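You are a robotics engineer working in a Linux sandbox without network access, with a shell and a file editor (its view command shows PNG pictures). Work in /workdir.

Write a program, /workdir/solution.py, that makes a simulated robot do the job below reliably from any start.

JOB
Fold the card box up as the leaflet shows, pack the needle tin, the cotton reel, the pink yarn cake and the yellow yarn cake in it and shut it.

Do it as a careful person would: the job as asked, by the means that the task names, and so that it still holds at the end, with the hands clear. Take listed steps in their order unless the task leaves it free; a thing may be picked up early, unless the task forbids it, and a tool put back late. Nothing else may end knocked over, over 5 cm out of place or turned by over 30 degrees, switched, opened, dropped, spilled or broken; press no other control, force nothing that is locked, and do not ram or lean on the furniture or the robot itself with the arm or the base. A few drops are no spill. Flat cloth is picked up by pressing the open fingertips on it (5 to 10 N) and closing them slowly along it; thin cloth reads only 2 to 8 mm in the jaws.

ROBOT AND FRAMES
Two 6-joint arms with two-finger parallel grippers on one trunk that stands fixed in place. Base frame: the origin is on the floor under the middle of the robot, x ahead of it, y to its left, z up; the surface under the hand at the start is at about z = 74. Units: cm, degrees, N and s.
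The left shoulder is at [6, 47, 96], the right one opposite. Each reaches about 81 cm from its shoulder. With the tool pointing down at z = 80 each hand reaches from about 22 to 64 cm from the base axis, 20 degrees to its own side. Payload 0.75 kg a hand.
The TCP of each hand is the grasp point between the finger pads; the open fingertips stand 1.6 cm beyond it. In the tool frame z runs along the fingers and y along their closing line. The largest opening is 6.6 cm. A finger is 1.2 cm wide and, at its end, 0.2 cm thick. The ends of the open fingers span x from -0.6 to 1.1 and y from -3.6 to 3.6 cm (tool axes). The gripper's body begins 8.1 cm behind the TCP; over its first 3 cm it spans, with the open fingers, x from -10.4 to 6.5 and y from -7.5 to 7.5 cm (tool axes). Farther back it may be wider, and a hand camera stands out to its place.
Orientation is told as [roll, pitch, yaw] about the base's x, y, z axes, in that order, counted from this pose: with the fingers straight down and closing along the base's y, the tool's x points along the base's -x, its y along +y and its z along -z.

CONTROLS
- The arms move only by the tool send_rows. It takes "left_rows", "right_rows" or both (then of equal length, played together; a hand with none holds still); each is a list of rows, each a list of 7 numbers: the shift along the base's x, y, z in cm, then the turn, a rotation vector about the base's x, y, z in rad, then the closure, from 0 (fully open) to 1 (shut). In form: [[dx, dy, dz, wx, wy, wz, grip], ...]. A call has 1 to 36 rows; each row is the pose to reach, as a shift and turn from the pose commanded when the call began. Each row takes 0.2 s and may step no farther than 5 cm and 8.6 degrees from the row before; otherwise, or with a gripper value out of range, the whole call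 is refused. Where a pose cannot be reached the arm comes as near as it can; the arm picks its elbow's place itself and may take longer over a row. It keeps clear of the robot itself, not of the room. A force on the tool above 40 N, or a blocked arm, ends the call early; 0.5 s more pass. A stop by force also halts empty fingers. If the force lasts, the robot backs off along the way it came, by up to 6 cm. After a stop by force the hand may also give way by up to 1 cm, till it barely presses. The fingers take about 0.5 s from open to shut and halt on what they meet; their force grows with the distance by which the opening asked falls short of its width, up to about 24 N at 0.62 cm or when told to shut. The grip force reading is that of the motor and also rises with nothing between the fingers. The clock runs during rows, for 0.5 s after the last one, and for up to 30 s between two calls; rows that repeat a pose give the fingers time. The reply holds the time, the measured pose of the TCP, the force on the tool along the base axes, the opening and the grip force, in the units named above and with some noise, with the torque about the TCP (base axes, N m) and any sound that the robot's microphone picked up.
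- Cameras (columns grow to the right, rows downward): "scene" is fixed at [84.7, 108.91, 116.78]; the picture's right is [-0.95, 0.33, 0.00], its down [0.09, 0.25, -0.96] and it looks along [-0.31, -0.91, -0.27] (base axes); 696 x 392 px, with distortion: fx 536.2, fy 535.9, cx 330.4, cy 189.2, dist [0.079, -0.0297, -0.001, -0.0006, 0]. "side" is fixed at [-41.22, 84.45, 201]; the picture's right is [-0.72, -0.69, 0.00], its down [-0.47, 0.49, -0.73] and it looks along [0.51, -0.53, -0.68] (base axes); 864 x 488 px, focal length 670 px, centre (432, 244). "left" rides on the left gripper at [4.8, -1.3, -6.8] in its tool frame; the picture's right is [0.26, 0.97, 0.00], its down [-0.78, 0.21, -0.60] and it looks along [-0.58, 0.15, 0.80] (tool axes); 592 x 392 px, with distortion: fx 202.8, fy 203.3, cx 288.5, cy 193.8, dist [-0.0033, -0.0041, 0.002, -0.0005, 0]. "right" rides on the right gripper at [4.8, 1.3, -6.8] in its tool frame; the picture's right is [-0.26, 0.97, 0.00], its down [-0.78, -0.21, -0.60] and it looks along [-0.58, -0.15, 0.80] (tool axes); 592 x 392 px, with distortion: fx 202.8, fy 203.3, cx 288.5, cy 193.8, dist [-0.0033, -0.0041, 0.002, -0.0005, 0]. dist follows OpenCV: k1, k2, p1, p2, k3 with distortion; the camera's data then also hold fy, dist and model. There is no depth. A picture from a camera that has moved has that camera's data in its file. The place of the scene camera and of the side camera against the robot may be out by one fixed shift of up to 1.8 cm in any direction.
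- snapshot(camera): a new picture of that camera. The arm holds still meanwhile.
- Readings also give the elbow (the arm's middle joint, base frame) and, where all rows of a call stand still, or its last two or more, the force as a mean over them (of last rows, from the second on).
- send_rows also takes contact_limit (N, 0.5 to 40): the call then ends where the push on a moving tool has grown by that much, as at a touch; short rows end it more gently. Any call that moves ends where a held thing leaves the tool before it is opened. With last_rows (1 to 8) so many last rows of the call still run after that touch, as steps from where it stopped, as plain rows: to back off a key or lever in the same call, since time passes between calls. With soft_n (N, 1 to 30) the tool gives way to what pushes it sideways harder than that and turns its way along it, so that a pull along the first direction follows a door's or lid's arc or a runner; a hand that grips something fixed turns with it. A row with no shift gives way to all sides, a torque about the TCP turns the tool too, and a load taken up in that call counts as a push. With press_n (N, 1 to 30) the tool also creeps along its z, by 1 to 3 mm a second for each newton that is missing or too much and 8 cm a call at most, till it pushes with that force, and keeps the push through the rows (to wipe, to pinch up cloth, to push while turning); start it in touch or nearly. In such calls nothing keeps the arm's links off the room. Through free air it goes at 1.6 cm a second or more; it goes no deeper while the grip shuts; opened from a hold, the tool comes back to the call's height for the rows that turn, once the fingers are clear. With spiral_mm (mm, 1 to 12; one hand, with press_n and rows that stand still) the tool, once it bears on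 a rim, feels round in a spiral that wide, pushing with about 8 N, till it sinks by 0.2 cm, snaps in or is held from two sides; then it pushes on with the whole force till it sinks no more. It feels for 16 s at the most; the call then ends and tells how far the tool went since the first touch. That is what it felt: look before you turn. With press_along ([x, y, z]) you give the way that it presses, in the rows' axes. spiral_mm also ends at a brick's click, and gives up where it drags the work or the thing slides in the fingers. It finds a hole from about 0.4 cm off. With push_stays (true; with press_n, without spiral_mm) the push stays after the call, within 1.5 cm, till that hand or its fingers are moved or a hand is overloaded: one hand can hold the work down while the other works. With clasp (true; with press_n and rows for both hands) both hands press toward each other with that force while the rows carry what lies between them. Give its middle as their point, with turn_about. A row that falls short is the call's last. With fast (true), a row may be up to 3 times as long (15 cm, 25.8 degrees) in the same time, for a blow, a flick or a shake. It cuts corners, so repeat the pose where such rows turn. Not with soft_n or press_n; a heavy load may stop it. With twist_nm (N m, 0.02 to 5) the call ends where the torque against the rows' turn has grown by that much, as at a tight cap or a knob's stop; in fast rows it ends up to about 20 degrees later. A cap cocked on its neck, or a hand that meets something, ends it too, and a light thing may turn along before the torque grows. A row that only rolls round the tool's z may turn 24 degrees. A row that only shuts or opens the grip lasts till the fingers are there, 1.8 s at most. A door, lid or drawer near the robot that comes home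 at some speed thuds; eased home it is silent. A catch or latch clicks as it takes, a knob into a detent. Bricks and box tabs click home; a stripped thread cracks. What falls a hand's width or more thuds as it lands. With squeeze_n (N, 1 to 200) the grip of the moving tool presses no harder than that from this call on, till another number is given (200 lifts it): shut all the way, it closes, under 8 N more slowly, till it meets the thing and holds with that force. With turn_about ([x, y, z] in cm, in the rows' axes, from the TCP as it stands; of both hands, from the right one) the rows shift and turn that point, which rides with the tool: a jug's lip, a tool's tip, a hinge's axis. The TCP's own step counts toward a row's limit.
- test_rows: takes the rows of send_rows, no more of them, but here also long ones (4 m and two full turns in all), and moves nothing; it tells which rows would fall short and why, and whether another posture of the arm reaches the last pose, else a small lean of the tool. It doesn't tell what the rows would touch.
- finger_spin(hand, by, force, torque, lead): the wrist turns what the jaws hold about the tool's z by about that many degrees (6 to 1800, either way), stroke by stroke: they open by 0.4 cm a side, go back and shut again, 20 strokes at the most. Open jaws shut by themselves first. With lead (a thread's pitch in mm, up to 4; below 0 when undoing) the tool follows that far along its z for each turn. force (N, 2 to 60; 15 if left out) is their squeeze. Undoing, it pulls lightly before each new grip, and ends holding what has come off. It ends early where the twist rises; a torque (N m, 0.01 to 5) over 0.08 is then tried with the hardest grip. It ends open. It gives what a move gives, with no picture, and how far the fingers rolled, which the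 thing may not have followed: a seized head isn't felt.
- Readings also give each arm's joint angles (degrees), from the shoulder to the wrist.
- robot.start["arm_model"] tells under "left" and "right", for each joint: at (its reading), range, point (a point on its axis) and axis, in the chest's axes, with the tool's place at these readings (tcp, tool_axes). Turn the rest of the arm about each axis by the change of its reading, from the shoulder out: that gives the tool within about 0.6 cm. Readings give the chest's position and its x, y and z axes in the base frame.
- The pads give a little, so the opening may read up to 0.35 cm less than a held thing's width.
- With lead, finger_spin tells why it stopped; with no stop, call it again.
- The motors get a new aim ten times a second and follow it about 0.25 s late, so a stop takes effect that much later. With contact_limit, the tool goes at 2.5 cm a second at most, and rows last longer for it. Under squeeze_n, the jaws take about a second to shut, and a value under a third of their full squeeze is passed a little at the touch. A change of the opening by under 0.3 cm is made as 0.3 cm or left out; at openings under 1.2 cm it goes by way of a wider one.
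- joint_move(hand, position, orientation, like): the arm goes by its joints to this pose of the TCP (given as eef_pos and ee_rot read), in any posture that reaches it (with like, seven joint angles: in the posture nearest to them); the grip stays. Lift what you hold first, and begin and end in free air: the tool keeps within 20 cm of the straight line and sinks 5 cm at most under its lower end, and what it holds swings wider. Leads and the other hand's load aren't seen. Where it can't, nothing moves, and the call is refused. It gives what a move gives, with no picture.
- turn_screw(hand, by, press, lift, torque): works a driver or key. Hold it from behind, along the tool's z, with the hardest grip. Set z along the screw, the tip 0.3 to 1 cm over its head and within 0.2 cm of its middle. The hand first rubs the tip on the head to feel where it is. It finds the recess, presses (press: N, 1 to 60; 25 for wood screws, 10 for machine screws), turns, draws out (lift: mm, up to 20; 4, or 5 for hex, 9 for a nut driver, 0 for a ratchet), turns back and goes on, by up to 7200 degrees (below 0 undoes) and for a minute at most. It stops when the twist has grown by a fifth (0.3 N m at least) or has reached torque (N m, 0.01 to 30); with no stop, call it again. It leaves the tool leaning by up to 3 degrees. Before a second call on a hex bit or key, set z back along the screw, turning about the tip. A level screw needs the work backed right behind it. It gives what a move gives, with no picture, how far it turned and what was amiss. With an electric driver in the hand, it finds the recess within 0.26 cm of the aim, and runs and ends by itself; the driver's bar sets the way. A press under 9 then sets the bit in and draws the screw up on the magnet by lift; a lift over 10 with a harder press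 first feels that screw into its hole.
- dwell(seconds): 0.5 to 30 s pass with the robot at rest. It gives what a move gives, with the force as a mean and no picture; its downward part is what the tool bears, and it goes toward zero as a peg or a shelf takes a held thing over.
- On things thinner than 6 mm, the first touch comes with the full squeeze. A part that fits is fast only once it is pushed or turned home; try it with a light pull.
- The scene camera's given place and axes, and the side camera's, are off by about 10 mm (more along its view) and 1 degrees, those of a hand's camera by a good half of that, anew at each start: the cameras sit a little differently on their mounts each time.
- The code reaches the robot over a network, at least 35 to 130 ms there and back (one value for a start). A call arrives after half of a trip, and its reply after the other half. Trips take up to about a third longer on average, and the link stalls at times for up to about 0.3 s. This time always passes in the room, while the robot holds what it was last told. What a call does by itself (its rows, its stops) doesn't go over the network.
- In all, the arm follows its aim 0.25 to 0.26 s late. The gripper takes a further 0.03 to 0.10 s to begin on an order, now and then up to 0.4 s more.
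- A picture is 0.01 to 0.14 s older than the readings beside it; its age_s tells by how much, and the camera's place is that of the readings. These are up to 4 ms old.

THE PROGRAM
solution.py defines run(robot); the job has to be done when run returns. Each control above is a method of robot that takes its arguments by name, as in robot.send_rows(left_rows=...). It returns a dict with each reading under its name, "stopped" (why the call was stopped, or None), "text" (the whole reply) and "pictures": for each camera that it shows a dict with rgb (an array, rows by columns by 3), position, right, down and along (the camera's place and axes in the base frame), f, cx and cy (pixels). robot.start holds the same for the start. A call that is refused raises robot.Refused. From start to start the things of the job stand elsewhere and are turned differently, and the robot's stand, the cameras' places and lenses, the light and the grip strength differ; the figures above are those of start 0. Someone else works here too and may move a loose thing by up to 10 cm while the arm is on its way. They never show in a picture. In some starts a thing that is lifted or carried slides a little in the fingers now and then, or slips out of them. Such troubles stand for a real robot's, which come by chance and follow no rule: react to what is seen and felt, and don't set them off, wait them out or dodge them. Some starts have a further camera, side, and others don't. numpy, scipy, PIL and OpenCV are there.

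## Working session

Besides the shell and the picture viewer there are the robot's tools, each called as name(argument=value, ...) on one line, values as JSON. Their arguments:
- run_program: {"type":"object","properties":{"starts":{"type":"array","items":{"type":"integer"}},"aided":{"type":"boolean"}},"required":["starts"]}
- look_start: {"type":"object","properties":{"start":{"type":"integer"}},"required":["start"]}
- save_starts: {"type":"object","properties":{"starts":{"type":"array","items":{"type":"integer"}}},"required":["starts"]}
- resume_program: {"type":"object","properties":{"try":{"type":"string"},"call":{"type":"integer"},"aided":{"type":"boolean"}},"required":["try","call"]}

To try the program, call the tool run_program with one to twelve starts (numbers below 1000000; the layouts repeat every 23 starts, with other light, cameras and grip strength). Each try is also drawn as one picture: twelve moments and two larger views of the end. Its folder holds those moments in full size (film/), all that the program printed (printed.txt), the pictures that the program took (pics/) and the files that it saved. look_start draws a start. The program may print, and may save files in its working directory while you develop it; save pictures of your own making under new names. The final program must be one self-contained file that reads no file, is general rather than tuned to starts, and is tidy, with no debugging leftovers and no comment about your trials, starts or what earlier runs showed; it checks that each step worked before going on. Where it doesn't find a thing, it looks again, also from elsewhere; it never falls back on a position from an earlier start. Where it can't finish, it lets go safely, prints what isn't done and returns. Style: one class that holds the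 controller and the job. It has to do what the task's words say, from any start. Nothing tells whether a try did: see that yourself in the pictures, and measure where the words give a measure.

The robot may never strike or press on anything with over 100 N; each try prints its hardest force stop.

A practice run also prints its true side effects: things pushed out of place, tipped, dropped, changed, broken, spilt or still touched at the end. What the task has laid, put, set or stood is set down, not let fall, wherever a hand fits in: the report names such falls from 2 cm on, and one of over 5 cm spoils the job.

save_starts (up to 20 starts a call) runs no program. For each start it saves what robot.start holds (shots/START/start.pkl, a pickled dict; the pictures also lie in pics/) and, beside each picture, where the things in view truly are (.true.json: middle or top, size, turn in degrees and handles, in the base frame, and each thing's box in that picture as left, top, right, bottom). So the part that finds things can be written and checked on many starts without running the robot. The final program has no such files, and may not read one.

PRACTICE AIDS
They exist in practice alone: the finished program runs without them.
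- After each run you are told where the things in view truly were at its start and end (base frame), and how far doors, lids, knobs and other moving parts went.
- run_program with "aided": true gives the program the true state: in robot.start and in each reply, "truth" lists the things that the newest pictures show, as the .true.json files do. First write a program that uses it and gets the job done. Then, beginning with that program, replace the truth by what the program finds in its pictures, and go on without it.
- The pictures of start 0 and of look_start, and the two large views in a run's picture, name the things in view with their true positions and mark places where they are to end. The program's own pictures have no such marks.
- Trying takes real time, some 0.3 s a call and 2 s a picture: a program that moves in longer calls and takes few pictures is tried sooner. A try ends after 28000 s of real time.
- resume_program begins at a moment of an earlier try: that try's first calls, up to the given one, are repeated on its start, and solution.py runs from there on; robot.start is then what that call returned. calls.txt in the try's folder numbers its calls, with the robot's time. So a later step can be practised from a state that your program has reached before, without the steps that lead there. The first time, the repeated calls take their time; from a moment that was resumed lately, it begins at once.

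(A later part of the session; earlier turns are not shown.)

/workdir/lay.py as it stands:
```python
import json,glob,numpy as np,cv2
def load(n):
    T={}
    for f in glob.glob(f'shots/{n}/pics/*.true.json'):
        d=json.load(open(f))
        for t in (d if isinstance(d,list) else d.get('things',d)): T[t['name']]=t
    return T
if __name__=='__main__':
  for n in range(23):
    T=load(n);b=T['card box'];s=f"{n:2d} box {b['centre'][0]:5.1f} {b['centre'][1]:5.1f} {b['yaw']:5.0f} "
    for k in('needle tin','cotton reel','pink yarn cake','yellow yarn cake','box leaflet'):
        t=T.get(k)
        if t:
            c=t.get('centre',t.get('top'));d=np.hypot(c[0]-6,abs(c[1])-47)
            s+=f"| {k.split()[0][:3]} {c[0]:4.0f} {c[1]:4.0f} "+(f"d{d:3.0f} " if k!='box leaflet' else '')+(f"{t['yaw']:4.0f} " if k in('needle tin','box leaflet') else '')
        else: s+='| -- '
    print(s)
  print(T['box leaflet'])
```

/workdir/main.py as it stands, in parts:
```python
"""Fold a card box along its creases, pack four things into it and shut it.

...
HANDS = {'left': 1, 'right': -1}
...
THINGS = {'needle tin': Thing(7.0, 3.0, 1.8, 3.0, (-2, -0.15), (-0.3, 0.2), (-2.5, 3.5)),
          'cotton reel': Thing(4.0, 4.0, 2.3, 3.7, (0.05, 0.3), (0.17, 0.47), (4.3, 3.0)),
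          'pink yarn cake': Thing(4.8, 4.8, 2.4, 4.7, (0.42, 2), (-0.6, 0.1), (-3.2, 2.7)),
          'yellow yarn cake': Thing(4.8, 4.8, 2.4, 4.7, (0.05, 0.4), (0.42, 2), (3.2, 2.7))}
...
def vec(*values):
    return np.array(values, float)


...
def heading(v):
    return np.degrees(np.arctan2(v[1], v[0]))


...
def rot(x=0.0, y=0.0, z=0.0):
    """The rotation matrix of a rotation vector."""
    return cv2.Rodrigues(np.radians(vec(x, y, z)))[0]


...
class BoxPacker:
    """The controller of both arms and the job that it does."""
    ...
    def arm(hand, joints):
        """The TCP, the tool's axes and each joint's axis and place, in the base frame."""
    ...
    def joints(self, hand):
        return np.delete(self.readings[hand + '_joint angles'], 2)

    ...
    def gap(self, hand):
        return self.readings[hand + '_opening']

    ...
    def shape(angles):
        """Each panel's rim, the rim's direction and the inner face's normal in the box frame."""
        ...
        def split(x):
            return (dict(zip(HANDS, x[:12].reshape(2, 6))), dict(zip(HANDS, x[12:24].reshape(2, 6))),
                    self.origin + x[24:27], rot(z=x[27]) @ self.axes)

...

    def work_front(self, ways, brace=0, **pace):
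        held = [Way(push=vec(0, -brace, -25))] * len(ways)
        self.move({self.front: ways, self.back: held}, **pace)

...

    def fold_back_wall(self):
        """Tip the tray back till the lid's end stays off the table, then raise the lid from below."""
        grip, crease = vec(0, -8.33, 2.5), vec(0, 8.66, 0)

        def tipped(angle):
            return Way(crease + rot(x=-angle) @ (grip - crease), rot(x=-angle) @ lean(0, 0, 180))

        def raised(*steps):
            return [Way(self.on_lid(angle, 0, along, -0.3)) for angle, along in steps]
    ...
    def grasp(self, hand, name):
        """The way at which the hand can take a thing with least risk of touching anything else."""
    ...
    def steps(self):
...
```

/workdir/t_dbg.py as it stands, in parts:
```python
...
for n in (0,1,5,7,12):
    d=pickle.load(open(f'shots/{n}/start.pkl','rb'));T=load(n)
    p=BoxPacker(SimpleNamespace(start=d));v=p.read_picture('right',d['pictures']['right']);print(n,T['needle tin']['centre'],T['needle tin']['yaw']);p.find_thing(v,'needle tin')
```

```bash
cd /workdir; cat > clear.py <<'EOF'
import numpy as np
from main import BoxPacker,HANDS
def boxes(h,o):
    k=HANDS[h]
    return {'rail':([-2.3,-7.6,-9.3],[2.3,7.6,-6.8]),'body':([-3.9,-2.2,-18],[1.8,2.2,-9]),'block':([-11.4,-3,-13.2],[-4,3,-9]),'cam':([2.3,-1.3*k-1.3,-8.7],[6.3,-1.3*k+1.3,-6.6]),
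      'wrist':([-3,-3,-22.5],[3,3,-18]),'f1':([-3.3,o/2,-6.8],[3.3,o/2+2.8,-3.5]),'f2':([-3.3,-o/2-2.8,-6.8],[3.3,-o/2,-3.5]),
      'm1':([-2,o/2,-3.5],[2,o/2+1.9,-1]),'m2':([-2,-o/2-1.9,-3.5],[2,-o/2,-1])}
def pts(lo,hi): return np.stack(np.meshgrid(*[np.linspace(a,b,int((b-a)/1.6)+2) for a,b in zip(lo,hi)]),-1).reshape(-1,3)
P={}
def cloud(h,o):
    k=(h,round(o))
    if k not in P:
        B=boxes(h,k[1]);L=[pts(*b) for b in B.values()];P[k]=(np.vstack(L),sum([[n]*len(l) for n,l in zip(B,L)],[]))
    return P[k]
def dist(X,h,o,only=None):
    best=(99,0,'')
    for m,(l,u) in boxes(h,o).items():
        if only and m not in only: continue
        d=np.maximum(np.array(l)-X,X-u);d=np.linalg.norm(np.maximum(d,0),axis=1)+np.minimum(d.max(1),0);i=d.argmin()
        if d[i]<best[0]: best=(d[i],i,m)
    return best
def hands(q,o):
    (p,R),(p2,R2)=[BoxPacker.arm(h,q[h])[:2] for h in HANDS]
    if np.linalg.norm(p-p2)>36: return (20,'','')
    X,N=cloud('left',o['left']);d,i,m=dist((X@R.T+p-p2)@R2,'right',o['right']);return round(d,1),'L '+N[i],'R '+m
def box(h,q,o,rim,names):
    p,R=BoxPacker.arm(h,q)[:2];d,i,m=dist((rim-p)@R,h,o,('rail','block','cam','body'));return round(d,1),h+' '+m,names[i]
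EOF
cat > dry.py <<'EOF'
import sys,pickle,traceback
from main import *
from lay import load
import clear
np.set_printoptions(precision=1,suppress=True,linewidth=200)
class Refused(Exception): pass
class Fake:
    Refused=Refused
    def __init__(s,n): s.start=pickle.load(open(f'shots/{n}/start.pkl','rb'));s.t=0;s.calls=0
    def reply(s):
        r={'text':'heard: click','stopped':None};s.calls+=1
        for h in HANDS: r[h+'_joint angles']=list(np.insert(s.p.goal[h],2,0));r[h+'_opening']=s.p.opening[h]
        return r
    def send_rows(s,left_rows=None,right_rows=None,**kw):
        for rows in(left_rows,right_rows):
            if rows:
                a=np.array([[0]*7]+rows);assert len(rows)<=36 and np.linalg.norm(np.diff(a[:,:3],axis=0),axis=1).max()<5;n=len(rows)
        s.t+=0.2*n+0.6;return s.reply()
    def joint_move(s,**kw): s.t+=1;return s.reply()
    def dwell(s,seconds): s.t+=seconds;return s.reply()
    def test_rows(s,**kw): return {'text':''}
class Dry(BoxPacker):
    def gap(s,h):
        f=sys._getframe(1);n=f.f_code.co_qualname
        return THINGS[f.f_locals['name']].grip if 'holds' in n else 0.2 if 'ear' in n else 0.83 if 'back_wall' in n else s.opening[h]
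    def snapshot(s,h): s.snaps+=1;return None
    def read_picture(s,h,p): return None
    def match_box(s,*a): return True
    def find_blank(s,views):
        b=s.T['card box'];s.mirror=1 if abs(b['yaw'])<90 else -1;s.origin=vec(*b['centre'][:2],74);s.axes=rot(z=b['yaw'])*vec(s.mirror,1,1)
        s.front,s.back=('right','left')[::s.mirror];s.table_edge=24;return True
    def find_thing(s,view,name,floor=0): return [(s.places.get(name,vec(*s.T[name]['centre'][:2],s.T[name]['yaw'])).copy(),0)]
    def back_off(s): traceback.print_exc(limit=4);raise SystemExit
    def pick_up(s,h,name):
        w=s.grasp(h,name);R=s.axes@w.tool;s.info+=f' [{name.split()[0]} {s.places[name][:2]} cam{heading(R[:,0]):.0f} tilt{np.degrees(np.arccos(-R[2,2])):.0f}]';super().pick_up(h,name)
    def commands(s,h,targets):
        s.pend[h]=targets;s.old.setdefault(h,(s.goal[h],s.opening[h]));return super().commands(h,targets)
    def play(s,poses,options):
        n=len(next(iter(s.pend.values())))
        if CHECK:
            parts=s.shape(s.angles);rim=np.vstack([p.rim for p in parts.values()])@s.axes.T+s.origin;names=sum([[k]*len(p.rim) for k,p in parts.items()],[])
            f=sys._getframe(1);tag=[]
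            while f and len(tag)<4:
                if f.f_code.co_name not in('move','go','work_front'): tag.append(f'{f.f_code.co_name}:{f.f_lineno}')
                f=f.f_back
            best=(99,);b2=(99,)
            for i in range(0,n,2):
                q={h:s.pend[h][i][0] if h in s.pend else s.goal[h] for h in HANDS};o={h:s.pend[h][i][1] if h in s.pend else s.opening[h] for h in HANDS}
                best=min(best,clear.hands(q,o))
                if 'travel' in tag[0] or 'carry' in tag[0]:
                    for h in s.pend: b2=min(b2,clear.box(h,q[h],o[h],rim,names))
            if best[0]<CHECK: print('   hands',best,tag[:3])
            if b2[0]<1.5: print('   box',b2,tag[:3])
        s.pend={};s.old={};super().play(poses,options)
CHECK=float(sys.argv[1])
for n in map(int,sys.argv[2:]):
    r=Fake(n);p=Dry(r);r.p=p;p.T=load(n);p.snaps=0;p.pend={};p.old={}
    for name,step in p.steps():
        p.info='';step()
        if CHECK: print(name,f't={r.t:.0f} calls={r.calls} snaps={p.snaps}',p.info)
        elif p.info: print(n if 'clear' in name else '',p.info,end='')
    print(' ',n,round(r.t))
EOF
time python3 dry.py 1.5 5
```

```text
find the blank t=57 calls=22 snaps=16 
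find the things t=57 calls=22 snaps=16 
clear the work area t=103 calls=48 snaps=19  [needle [ 43.2 -33.1] cam157 tilt0] [pink [40.4 35.3] cam161 tilt0] [yellow [54.2 32.4] cam-167 tilt0]
   hands (np.float64(0.9), 'L rail', 'R f1') ['travel:359', 'press:368', 'fold_flank:944']
   hands (np.float64(0.9), 'L rail', 'R f1') ['press:369', 'fold_flank:944', 'act:980']
   hands (np.float64(0.9), 'L rail', 'R f1') ['lift:926', 'fold_flank:946', 'act:980']
   hands (np.float64(1.1), 'L rail', 'R f1') ['lift:929', 'fold_flank:946', 'act:980']
   hands (np.float64(0.5), 'L rail', 'R f1') ['lift:930', 'fold_flank:946', 'act:980']
   hands (np.float64(0.4), 'L rail', 'R f1') ['lift:933', 'fold_flank:946', 'act:980']
   hands (np.float64(0.5), 'L rail', 'R f1') ['lift:937', 'fold_flank:946', 'act:980']
   hands (np.float64(1.1), 'L rail', 'R f1') ['lift:929', 'fold_flank:946', 'act:980']
   hands (np.float64(0.5), 'L rail', 'R f1') ['lift:930', 'fold_flank:946', 'act:980']
   hands (np.float64(0.4), 'L rail', 'R f1') ['lift:933', 'fold_flank:946', 'act:980']
   hands (np.float64(0.9), 'L rail', 'R f1') ['fold_flank:949', 'act:980', 'until:742']
   hands (np.float64(1.0), 'L block', 'R block') ['fold_flank:953', 'act:980', 'until:742']
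   hands (np.float64(1.4), 'L block', 'R block') ['fold_flank:963', 'act:980', 'until:742']
fold up the far side t=170 calls=77 snaps=22 
   hands (np.float64(1.0), 'L rail', 'R f2') ['travel:359', 'press:368', 'fold_flank:944']
   hands (np.float64(0.9), 'L rail', 'R f2') ['press:369', 'fold_flank:944', 'act:980']
   hands (np.float64(0.9), 'L rail', 'R f2') ['lift:926', 'fold_flank:946', 'act:980']
   hands (np.float64(1.1), 'L rail', 'R f2') ['lift:929', 'fold_flank:946', 'act:980']
   hands (np.float64(0.5), 'L rail', 'R f2') ['lift:930', 'fold_flank:946', 'act:980']
   hands (np.float64(0.4), 'L rail', 'R f2') ['lift:933', 'fold_flank:946', 'act:980']
   hands (np.float64(0.5), 'L rail', 'R f2') ['lift:937', 'fold_flank:946', 'act:980']
   hands (np.float64(1.1), 'L rail', 'R f2') ['lift:929', 'fold_flank:946', 'act:980']
   hands (np.float64(0.5), 'L rail', 'R f2') ['lift:930', 'fold_flank:946', 'act:980']
   hands (np.float64(0.4), 'L rail', 'R f2') ['lift:933', 'fold_flank:946', 'act:980']
   hands (np.float64(1.0), 'L rail', 'R f2') ['fold_flank:949', 'act:980', 'until:742']
   hands (np.float64(1.0), 'L block', 'R block') ['fold_flank:953', 'act:980', 'until:742']
   hands (np.float64(1.4), 'L block', 'R block') ['fold_flank:963', 'act:980', 'until:742']
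fold up the near side t=219 calls=98 snaps=24 
fold in the ears t=337 calls=137 snaps=32 
raise the front wall t=371 calls=151 snaps=34 
lock the front wall t=408 calls=171 snaps=36 
fold the back wall t=478 calls=196 snaps=40 
   hands (np.float64(-0.5), 'L block', 'R block') ['travel:359', 'done:1171', 'until:739']
   hands (np.float64(0.4), 'L block', 'R block') ['done:1172', 'until:739', 'fold_on_lid:1178']
   hands (np.float64(0.9), 'L f2', 'R block') ['travel:359', 'fold_flank:942', 'fold:1188']
   hands (np.float64(1.1), 'L f2', 'R rail') ['lift:933', 'fold_flank:946', 'fold:1188']
   hands (np.float64(1.2), 'L f2', 'R rail') ['fold_flank:949', 'fold:1188', 'until:742']
   hands (np.float64(0.7), 'L m2', 'R block') ['travel:359', 'look:583', 'done:1174']
fold the far wing t=530 calls=219 snaps=43 
   hands (np.float64(-1.6), 'L block', 'R block') ['travel:359', 'done:1171', 'until:739']
   hands (np.float64(0.4), 'L block', 'R block') ['done:1172', 'until:739', 'fold_on_lid:1178']
   hands (np.float64(1.1), 'L f1', 'R rail') ['lift:933', 'fold_flank:946', 'fold:1188']
   hands (np.float64(1.0), 'L f1', 'R rail') ['fold_flank:949', 'fold:1188', 'until:742']
   hands (np.float64(0.6), 'L m1', 'R block') ['travel:359', 'look:583', 'done:1174']
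fold the near wing t=586 calls=243 snaps=46 
   hands (np.float64(1.4), 'L block', 'R block') ['travel:359', 'done:1171', 'until:739']
fold the flap t=638 calls=263 snaps=49 
pack the needle tin t=686 calls=284 snaps=52  [needle [ 44. -36.] cam157 tilt0]
pack the cotton reel t=714 calls=296 snaps=54  [cotton [ 59.  -24.3] cam83 tilt0]
   hands (np.float64(-1.9), 'L body', 'R block') ['carry:1305', 'act:1326', 'until:742']
   hands (np.float64(-1.9), 'L body', 'R block') ['carry:1306', 'act:1326', 'until:742']
   hands (np.float64(-2.0), 'L wrist', 'R block') ['carry:1313', 'act:1326', 'until:742']
   hands (np.float64(-1.8), 'L block', 'R block') ['travel:356', 'stand_by:364', 'act:1328']
   hands (np.float64(-1.5), 'L block', 'R block') ['travel:359', 'stand_by:364', 'act:1328']
pack the pink yarn cake t=742 calls=308 snaps=56  [pink [40. 42.] cam172 tilt0]
   hands (np.float64(-1.3), 'L rail', 'R block') ['carry:1305', 'act:1326', 'until:742']
   hands (np.float64(-1.8), 'L body', 'R block') ['carry:1306', 'act:1326', 'until:742']
   hands (np.float64(-2.0), 'L wrist', 'R block') ['carry:1313', 'act:1326', 'until:742']
   hands (np.float64(-1.8), 'L body', 'R block') ['travel:356', 'stand_by:364', 'act:1328']
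   hands (np.float64(-0.8), 'L rail', 'R block') ['travel:359', 'stand_by:364', 'act:1328']
pack the yellow yarn cake t=769 calls=320 snaps=58  [yellow [54. 42.] cam174 tilt0]
shut the lid t=817 calls=337 snaps=60 
  5 817
real	0m3.077s
user	0m3.209s
sys	0m0.044s
```

```bash
cd /workdir && ls && cat build.sh && wc -l prog/*.py && cat prog/a_head.py
```

```text
ba.py
build.sh
cal.pkl
cal.py
cal2.py
clear.py
clr.py
col.py
crops.py
db.py
db2.py
db3.py
dry.py
edge.py
fing.py
fit.py
geo.py
hm.py
hs.py
hs2.py
kp.py
lay.py
main.py
mk.sh
mont.py
outline.pkl
pics
prog
rect.py
runs
shots
solution.py
src
start0
summ.py
t_dbg.py
t_start.py
tips.py
tops.py
v
#!/bin/bash
cat prog/a_head.py prog/b_motion.py prog/c_vision.py prog/d_job.py > main.py
  153 prog/a_head.py
  229 prog/b_motion.py
  350 prog/c_vision.py
  679 prog/d_job.py
 1411 total
"""Fold a card box along its creases, pack four things into it and shut it.

Units are cm, degrees and N.  Moves are given for the fingertips in the box frame: its origin lies
on the table under the middle of the box's floor, y runs toward the lid and x away from the robot.
The hand on the lid's side is the back hand, the other one the front hand.  Where the lid lies to
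the right, the frame is a mirror image and the hands swap their parts.
"""
import re
from collections import namedtuple
from functools import partial
from types import SimpleNamespace

import cv2
import numpy as np
from scipy.ndimage import map_coordinates
from scipy.spatial.transform import Rotation

# The arms.
HANDS = {'left': 1, 'right': -1}
SHOULDER = {'left': np.array([6.0, 47.0, 96.0]), 'right': np.array([6.0, -47.0, 96.0])}
ELBOW_OFFSET, LINK, WRIST_TO_TCP = 5.95, 30.0, 19.98
WRIST_REACH = 58.3
JOINT_LOW = np.array([-174, -103, 3, -174, -104, -172.5])
JOINT_HIGH = np.array([174, 69, 177, 174, 125, 172.5])
JOINT_STIFFNESS = np.array([50, 330, 300, 12, 42, 12.0])  # N m / rad
JOINT_FRICTION = np.array([0.25, 0.23, 0.24, 0.1, 0.11, 0.22])  # lag that it causes, unloaded
GEAR_FRICTION = np.array([0.3, 0.42, 0.35, 0.2, 0.2, 0.2])  # further lag, as a part of the load's
OFFSET_SPREAD = np.array([1.2, 0.7, 0.8, 2.0, 1.5, 2.5])  # how wrong a joint's reading may be
MOUNT_SPREAD = np.array([0.4, 0.4, 0.4, 0.8, 0.8, 0.8])  # the same for a hand camera's mount
TOOL_DOWN = np.diag([-1.0, 1.0, -1.0])
FINGERTIP = np.array([0.36, 0.0, 1.63])
OPEN = 6.6

# The work place, in the base frame with y counted toward the lid.
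TABLE_HEIGHT = 74.0
FOLDING_PLACE, LID_PLACE, PACKING_PLACE = (37.7, -2.3), (38.0, -12.0), (38.3, 0.0)
WORK_AREA = np.array([[20.0, -30.0], [55.5, 36.0]])
# Places to look from, for the left hand: fingertip, then the arguments of lean().
SURVEY = [((47, 40, 20), (0, 0, 180)), ((38, 24, 18), (0, 0, 90)), ((42, 8, 14), (0, 0, 135)),
          ((33, 2, 20), (0, 0, 200)), ((38, -2, 14), (90, 35, 180)), ((40, 10, 16), (90, 25, 260)),
          ((34, 26, 22), (0, 0, 180)), ((30, 42, 20), (0, 0, 180))]
SEARCH = [((36, 34, 22), (0, 0, 180)), ((50, 32, 20), (0, 0, 165)), ((50, 48, 20), (0, 0, 180)),
          ((30, 48, 20), (0, 0, 180)), ((28, 24, 20), (0, 0, 180)), ((40, 12, 22), (0, 0, 180))]

# The things, in the order of packing.  Colours are log(red / green) and log(green / blue) against
# the table's; a slot is a place in the box, with y counted toward the hand that packs it.
Thing = namedtuple('Thing', 'length width height grip redness yellowness slot')
THINGS = {'needle tin': Thing(7.0, 3.0, 1.8, 3.0, (-2, -0.15), (-0.3, 0.2), (-2.5, 3.5)),
          'cotton reel': Thing(4.0, 4.0, 2.3, 3.7, (0.05, 0.3), (0.17, 0.47), (4.3, 3.0)),
          'pink yarn cake': Thing(4.8, 4.8, 2.4, 4.7, (0.42, 2), (-0.6, 0.1), (-3.2, 2.7)),
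          'yellow yarn cake': Thing(4.8, 4.8, 2.4, 4.7, (0.05, 0.4), (0.42, 2), (3.2, 2.7))}

# A fingertip place, a tool orientation, an opening and a force to exert; None keeps what is set.
Way = namedtuple('Way', 'tip tool opening push', defaults=(None,) * 4)
NO_PUSH = np.zeros(3)
INSIDE, OUTSIDE = 1, -1


def vec(*values):
    return np.array(values, float)


def unit(v):
    return v / np.maximum(np.linalg.norm(v, axis=-1, keepdims=True), 1e-9)


def sind(angle):
    return np.sin(np.radians(angle))


def cosd(angle):
    return np.cos(np.radians(angle))


def heading(v):
    return np.degrees(np.arctan2(v[1], v[0]))


def wrapped(angle):
    return (angle + 180) % 360 - 180


def rot(x=0.0, y=0.0, z=0.0):
    """The rotation matrix of a rotation vector."""
    return cv2.Rodrigues(np.radians(vec(x, y, z)))[0]


def turn_between(first, second):
    return Rotation.from_matrix(second @ first.T).as_rotvec(degrees=True)


def lean(toward, tilt, camera):
    """The tool pointing down, its body tilted toward one heading, its camera toward another."""
    return rot(-tilt * sind(toward), tilt * cosd(toward)) @ rot(z=camera - 180) @ TOOL_DOWN


def robust_step(misfit, x, spread, scale, weight=1.0):
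    """One step toward the x that keeps misfit(x) small, outliers aside, and x within its spread."""
    error = misfit(x)
    slope = np.column_stack([(misfit(x + e) - error) * 1e3 for e in np.eye(len(x)) * 1e-3])
    step = np.zeros(len(x))
    for _ in range(8):
        weighted = slope.T * (weight / (scale ** 2 + (error + slope @ step) ** 2))
        covariance = np.linalg.inv(weighted @ slope + np.diag(spread ** -2.0))
        step = -covariance @ (weighted @ error + x / spread ** 2)
    return x + step, np.sqrt(np.diag(covariance))


def panel(parent, crease, outward, corners):
    """A panel of the flat blank, with points along its rim and the rim's direction at each."""
    corners = np.array(corners, float)
    if cv2.contourArea(corners.astype(np.float32), oriented=True) < 0:
        corners = corners[::-1]
    rim, along = [], []
    for start, end in zip(corners, np.roll(corners, -1, axis=0)):
        count = int(np.linalg.norm(end - start) / 0.6) + 1
        rim += [[*(start + (end - start) * (i + 0.5) / count), 0] for i in range(count)]
        along += [[*unit(end - start), 0]] * count
    return SimpleNamespace(parent=parent, crease=vec(*crease, 0), rim=np.array(rim),
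                           along=np.array(along), axis=np.cross(vec(*outward, 0), vec(0, 0, 1)))


def blank():
    """The panels of the blank, parents first.  Paired ones carry the sign of their x."""
    def across(parent, crease, *half):
        outward = (0, np.sign(half[-1][1] - crease))
        return panel(parent, (0, crease), outward, [*half, *[(-x, y) for x, y in half[::-1]]])

    panels = {
        'floor': across(None, -8.66, (8.15, -8.66), (8.15, 8.66)),
        'front wall': across('floor', -8.66, (8.15, -8.66), (8.15, -13.98)),
        'wall top': across('front wall', -13.98, (7.75, -13.98), (7.75, -14.64)),
        'inner wall': across('wall top', -14.64, (7.75, -14.64), (7.75, -19.78), (5.9, -19.78),
                             (5.9, -20.09), (2.9, -20.09), (2.9, -19.78)),
        'back wall': across('floor', 8.66, (8.15, 8.66), (8.15, 13.94)),
        'lid': across('back wall', 13.94, (7.85, 13.94), (7.85, 30.25)),
        'flap': across('lid', 30.25, (7.27, 30.25), (6.07, 34.83))}
    for s in (1, -1):
        panels['side', s] = panel('floor', (s * 8.15, 0), (s, 0), vec(s, 1) * [
            (8.15, -8.31), (13.47, -8.31), (13.47, 8.31), (8.15, 8.31)])
        for end, k in (('front ear', -1), ('back ear', 1)):
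            panels[end, s] = panel(('side', s), (0, k * 8.31), (0, k), vec(s, k) * [
                (8.5, 8.31), (13.28, 8.31), (13.28, 12.34), (12.28, 14.35), (8.5, 14.35)])
        panels['wing', s] = panel('lid', (s * 7.7, 0), (s, 0), vec(s, 1) * [
            (7.7, 14.3), (9.28, 15.1), (10.89, 17.0), (12.22, 19.52), (12.22, 27.91), (7.7, 29.7)])
    return panels


PANELS = blank()
HALF_CARD = 0.14
LID_PANELS = ('lid', 'flap', ('wing', 1), ('wing', -1))
```

```bash
cd /workdir && cat prog/b_motion.py
```

```text
class BoxPacker:
    """The controller of both arms and the job that it does."""

    def __init__(self, robot):
        self.robot = robot
        self.readings = robot.start
        self.sounds = ''
        self.offsets = {hand: np.zeros(6) for hand in HANDS}
        self.mounts = {hand: np.zeros(6) for hand in HANDS}
        self.goal, self.slack, self.sent, self.push = {}, {}, {}, {}
        self.opening = {hand: OPEN for hand in HANDS}
        self.adrift = set()
        self.start_from_readings()
        self.origin, self.axes, self.mirror = vec(0, 0, TABLE_HEIGHT), np.eye(3), 1
        self.front, self.back = 'right', 'left'
        self.table_edge = 15.0
        self.angles = {name: 0.0 for name in PANELS}
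        self.places = {}
        self.surveyed = []
        self.carrying = False

    # The arm's geometry and give.

    @staticmethod
    def arm(hand, joints):
        """The TCP, the tool's axes and each joint's axis and place, in the base frame."""
        s = -HANDS[hand]
        root = rot(z=s * joints[0])
        upper = root @ rot(y=joints[1])
        fore = upper @ rot(y=joints[2])
        rolled = fore @ rot(z=s * joints[3])
        tool = rolled @ rot(y=joints[4]) @ rot(z=s * joints[5])
        shoulder = SHOULDER[hand]
        elbow = shoulder + upper @ vec(ELBOW_OFFSET, 0, LINK)
        wrist = elbow + LINK * fore[:, 2]
        axes = np.array([s * root[:, 2], root[:, 1], root[:, 1], s * fore[:, 2], rolled[:, 1],
                         s * tool[:, 2]])
        places = np.array([shoulder, shoulder, elbow, wrist, wrist, wrist])
        return wrist + WRIST_TO_TCP * tool[:, 2], tool, axes, places

    def joints_for(self, hand, tip, tool):
        """The joint readings for a pose in the box frame; the tool leans in where it's too far."""
        tip = self.origin + self.axes @ tip - SHOULDER[hand]
        tool = self.axes @ tool * vec(1, self.mirror, 1)
        for _ in range(40):
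            wrist = tip - tool @ (FINGERTIP + vec(0, 0, WRIST_TO_TCP))
            if np.linalg.norm(wrist) < WRIST_REACH:
                break
            tool = rot(*0.3 * unit(np.cross(tip, wrist))) @ tool
        else:
            raise RuntimeError('a place is out of reach')
        upper, kink = np.hypot(ELBOW_OFFSET, LINK), heading((LINK, ELBOW_OFFSET))
        bend = np.degrees(np.arccos((wrist @ wrist - upper ** 2 - LINK ** 2) / (2 * upper * LINK)))
        pitch = (heading((wrist[2], np.hypot(*wrist[:2])))
                 - heading((upper + LINK * cosd(bend), LINK * sind(bend))))
        rest = (rot(z=heading(wrist)) @ rot(y=pitch + bend)).T @ tool
        s = -HANDS[hand]
        joints = vec(s * heading(wrist), pitch - kink, bend + kink, s * heading(rest[:, 2]),
                     np.degrees(np.arccos(rest[2, 2])), s * heading((-rest[2, 0], rest[2, 1])))
        return np.clip(joints - self.offsets[hand], JOINT_LOW, JOINT_HIGH)

    def deflection(self, hand, joints, push):
        """How far the soft joints must be told ahead to bear the arm's weight and exert a push."""
        tcp, tool, axes, places = self.arm(hand, joints)
        upper, fore = (places[2] - places[1]) / LINK, (places[3] - places[2]) / LINK
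        x, z, none = tool[:, 0], tool[:, 2], np.zeros(3)
        levers = np.array([none, 0.99 * upper + 0.58 * fore + 0.31 * z, 0.68 * fore + 0.12 * z,
                           0.53 * z, 0.14 * z + 0.1 * x, none])
        weight = (np.cross(levers, vec(0, 0, 1)) * axes).sum(1)
        torque = (np.cross(tcp + tool @ FINGERTIP - places, push) * axes).sum(1) / 100
        return weight + np.degrees(torque / JOINT_STIFFNESS)

    def joints(self, hand):
        return np.delete(self.readings[hand + '_joint angles'], 2)

    def box_pose(self, hand, joints):
        tcp, tool = self.arm(hand, joints + self.offsets[hand])[:2]
        return ((tcp + tool @ FINGERTIP - self.origin) @ self.axes,
                self.axes.T @ tool * vec(1, self.mirror, 1))

    def tip(self, hand):
        """Where the point between the fingertips is."""
        return self.box_pose(hand, self.joints(hand))[0]

    def aim(self, hand):
        """What the hand was last told."""
        return Way(*self.box_pose(hand, self.goal[hand]), self.opening[hand], self.push[hand])

    def gap(self, hand):
        return self.readings[hand + '_opening']

    def in_box_frame(self, place):
        return (vec(place[0], place[1], self.origin[2]) - self.origin) @ self.axes

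    # Moving.

    def note(self, reply):
        self.readings = reply
        self.sounds += ' '.join(re.findall('heard: .*', reply['text']))

    def start_from_readings(self):
        """Guess the commanded poses where they are unknown: at the start and after a stop."""
        for hand in HANDS:
            joints = self.joints(hand)
            self.goal[hand], self.slack[hand], self.push[hand] = joints, np.zeros(6), NO_PUSH
            self.sent[hand] = self.arm(hand, joints + self.deflection(hand, joints, NO_PUSH))[:2]
        self.adrift = set(HANDS)

    def anchor(self, hand):
        """In free air, make a guessed command certain by giving it as an absolute pose."""
        if hand in self.adrift:
            tcp, tool = self.sent[hand]
            angles = Rotation.from_matrix(tool @ TOOL_DOWN).as_euler('xyz', degrees=True)
            self.note(self.robot.joint_move(hand=hand, position=tcp.tolist(),
                                            orientation=angles.tolist(),
                                            like=self.readings[hand + '_joint angles']))
            self.adrift.remove(hand)

    def move(self, ways, step=2.5, turn=7.0, hold=0, **options):
        """Take hands through lists of ways together, at so many cm and degrees a row."""
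        last = {hand: self.aim(hand) for hand in ways}
        targets = {hand: [] for hand in ways}
        for leg in zip(*ways.values()):
            spans, count = {}, 1
            for hand, way in zip(ways, leg):
                start = last[hand]
                end = Way(*[old if new is None else new for old, new in zip(start, way)])
                first, final = (self.joints_for(hand, w.tip, w.tool) for w in (start, end))
                count = max(count, np.linalg.norm(end.tip - start.tip) / step,
                            np.linalg.norm(turn_between(start.tool, end.tool)) / turn,
                            np.abs(final - first).max() / 9,
                            np.linalg.norm(end.push - start.push) / 5)
                spans[hand], last[hand] = (start, end, first, final), end
            for part in np.linspace(0, 1, int(np.ceil(count - 1e-3)) + 1)[1:]:
                for hand, (start, end, first, final) in spans.items():
                    tip, _, opening, push = (a + part * (b - a) for a, b in zip(start, end))
                    tool = self.box_pose(hand, first + part * (final - first))[1]
                    targets[hand].append((self.joints_for(hand, tip, tool), opening, push))
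        self.play({hand: self.commands(hand, row + row[-1:] * hold)
                   for hand, row in targets.items()}, options)

    def commands(self, hand, targets):
        """The poses to command so that weight, push and friction leave the arm at its targets."""
        poses = []
        for joints, opening, push in targets:
            self.slack[hand] = np.clip(self.slack[hand] + 10 * (joints - self.goal[hand]), -1, 1)
            self.goal[hand], self.opening[hand], self.push[hand] = joints, opening, push
            load = self.deflection(hand, joints, self.axes @ push)
            lag = self.slack[hand] * (JOINT_FRICTION + GEAR_FRICTION * np.abs(load))
            closure = float(np.clip(1 - opening / OPEN, 0, 1))
            poses.append((*self.arm(hand, joints + load + lag)[:2], closure))
        return poses

    def play(self, poses, options):
        """Send commanded poses as rows, halving the steps that are too long for one."""
        poses = [dict(zip(poses, row)) for row in zip(*poses.values())]
        while poses:
            before, count = self.sent, 0
            while count < min(len(poses), 36):
                row = poses[count]
                turns = {hand: turn_between(before[hand][1], row[hand][1]) for hand in row}
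                if any(np.linalg.norm(row[hand][0] - before[hand][0]) > 4.9
                       or np.linalg.norm(turns[hand]) > 8.5 for hand in row):
                    poses.insert(count, {hand: ((before[hand][0] + row[hand][0]) / 2,
                                                rot(*turns[hand] / 2) @ before[hand][1],
                                                row[hand][2]) for hand in row})
                else:
                    before, count = row, count + 1
            rows = {hand + '_rows': [self.as_row(hand, *row[hand]) for row in poses[:count]]
                    for hand in before}
            self.note(self.robot.send_rows(**rows, **options))
            self.sent = {**self.sent, **{hand: pose[:2] for hand, pose in before.items()}}
            text = self.readings['text']
            if 'left the tool' in text and not self.carrying:
                count = int(re.search(r'stopped in row (\d+)', text).group(1)) - 1
                kept = dict(self.goal), dict(self.slack), dict(self.push)
                self.start_from_readings()
                self.goal, self.slack, self.push = kept
            elif self.readings['stopped'] or 'out of reach' in text:
                self.start_from_readings()
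                raise RuntimeError('a move was stopped')
            poses = poses[count:]

    def as_row(self, hand, tcp, tool, closure):
        turn = np.radians(turn_between(self.sent[hand][1], tool))
        return [*(tcp - self.sent[hand][0]).tolist(), *turn.tolist(), closure]

    def go(self, hand, *ways, **options):
        self.move({hand: ways}, **options)

    def wait(self, seconds):
        self.note(self.robot.dwell(seconds=seconds))

    def clear_height(self):
        """A height at which the fingertips pass over the box and the things."""
        return max(9.0, max(part.rim[:, 2].max() for part in self.shape(self.angles).values()) + 3)

    def travel(self, hand, way, hold=0):
        """Go up, over and down to a way."""
        start = self.aim(hand).tip
        height = self.clear_height()
        if start[2] < height - 0.5:
            self.go(hand, Way(vec(*start[:2], height), push=NO_PUSH))
        self.anchor(hand)
        above = vec(*way.tip[:2], max(height, way.tip[2]))
        self.go(hand, way._replace(tip=above), way, step=3.5, hold=hold)

    def stand_by(self, hand):
        """Take a hand out of the other one's way."""
        home = 1 if hand == self.back else -1
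        self.travel(hand, Way(vec(0, 4 + 26 * home, 19), lean(0, 0, 90 * home), OPEN))

    def press(self, hand, x, y, tool, opening, force):
        """Hold the card down on the table."""
        self.travel(hand, Way(vec(x, y, 8), tool, opening))
        self.go(hand, Way(vec(x, y, 1.5)), Way(vec(x, y, 0.5)), Way(push=vec(0, 0, -force)), step=2)

    def back_off(self):
        """Stop pushing, let go and take both hands up."""
        self.carrying = False
        for hand in HANDS:
            try:
                opening = min(self.gap(hand) + 1.5, OPEN)
                self.go(hand, Way(opening=opening, push=NO_PUSH), hold=3, squeeze_n=200)
                tip = self.aim(hand).tip
                self.go(hand, Way(vec(*tip[:2], max(tip[2], 18))), step=1.5)
            except (RuntimeError, self.robot.Refused):
                continue
```

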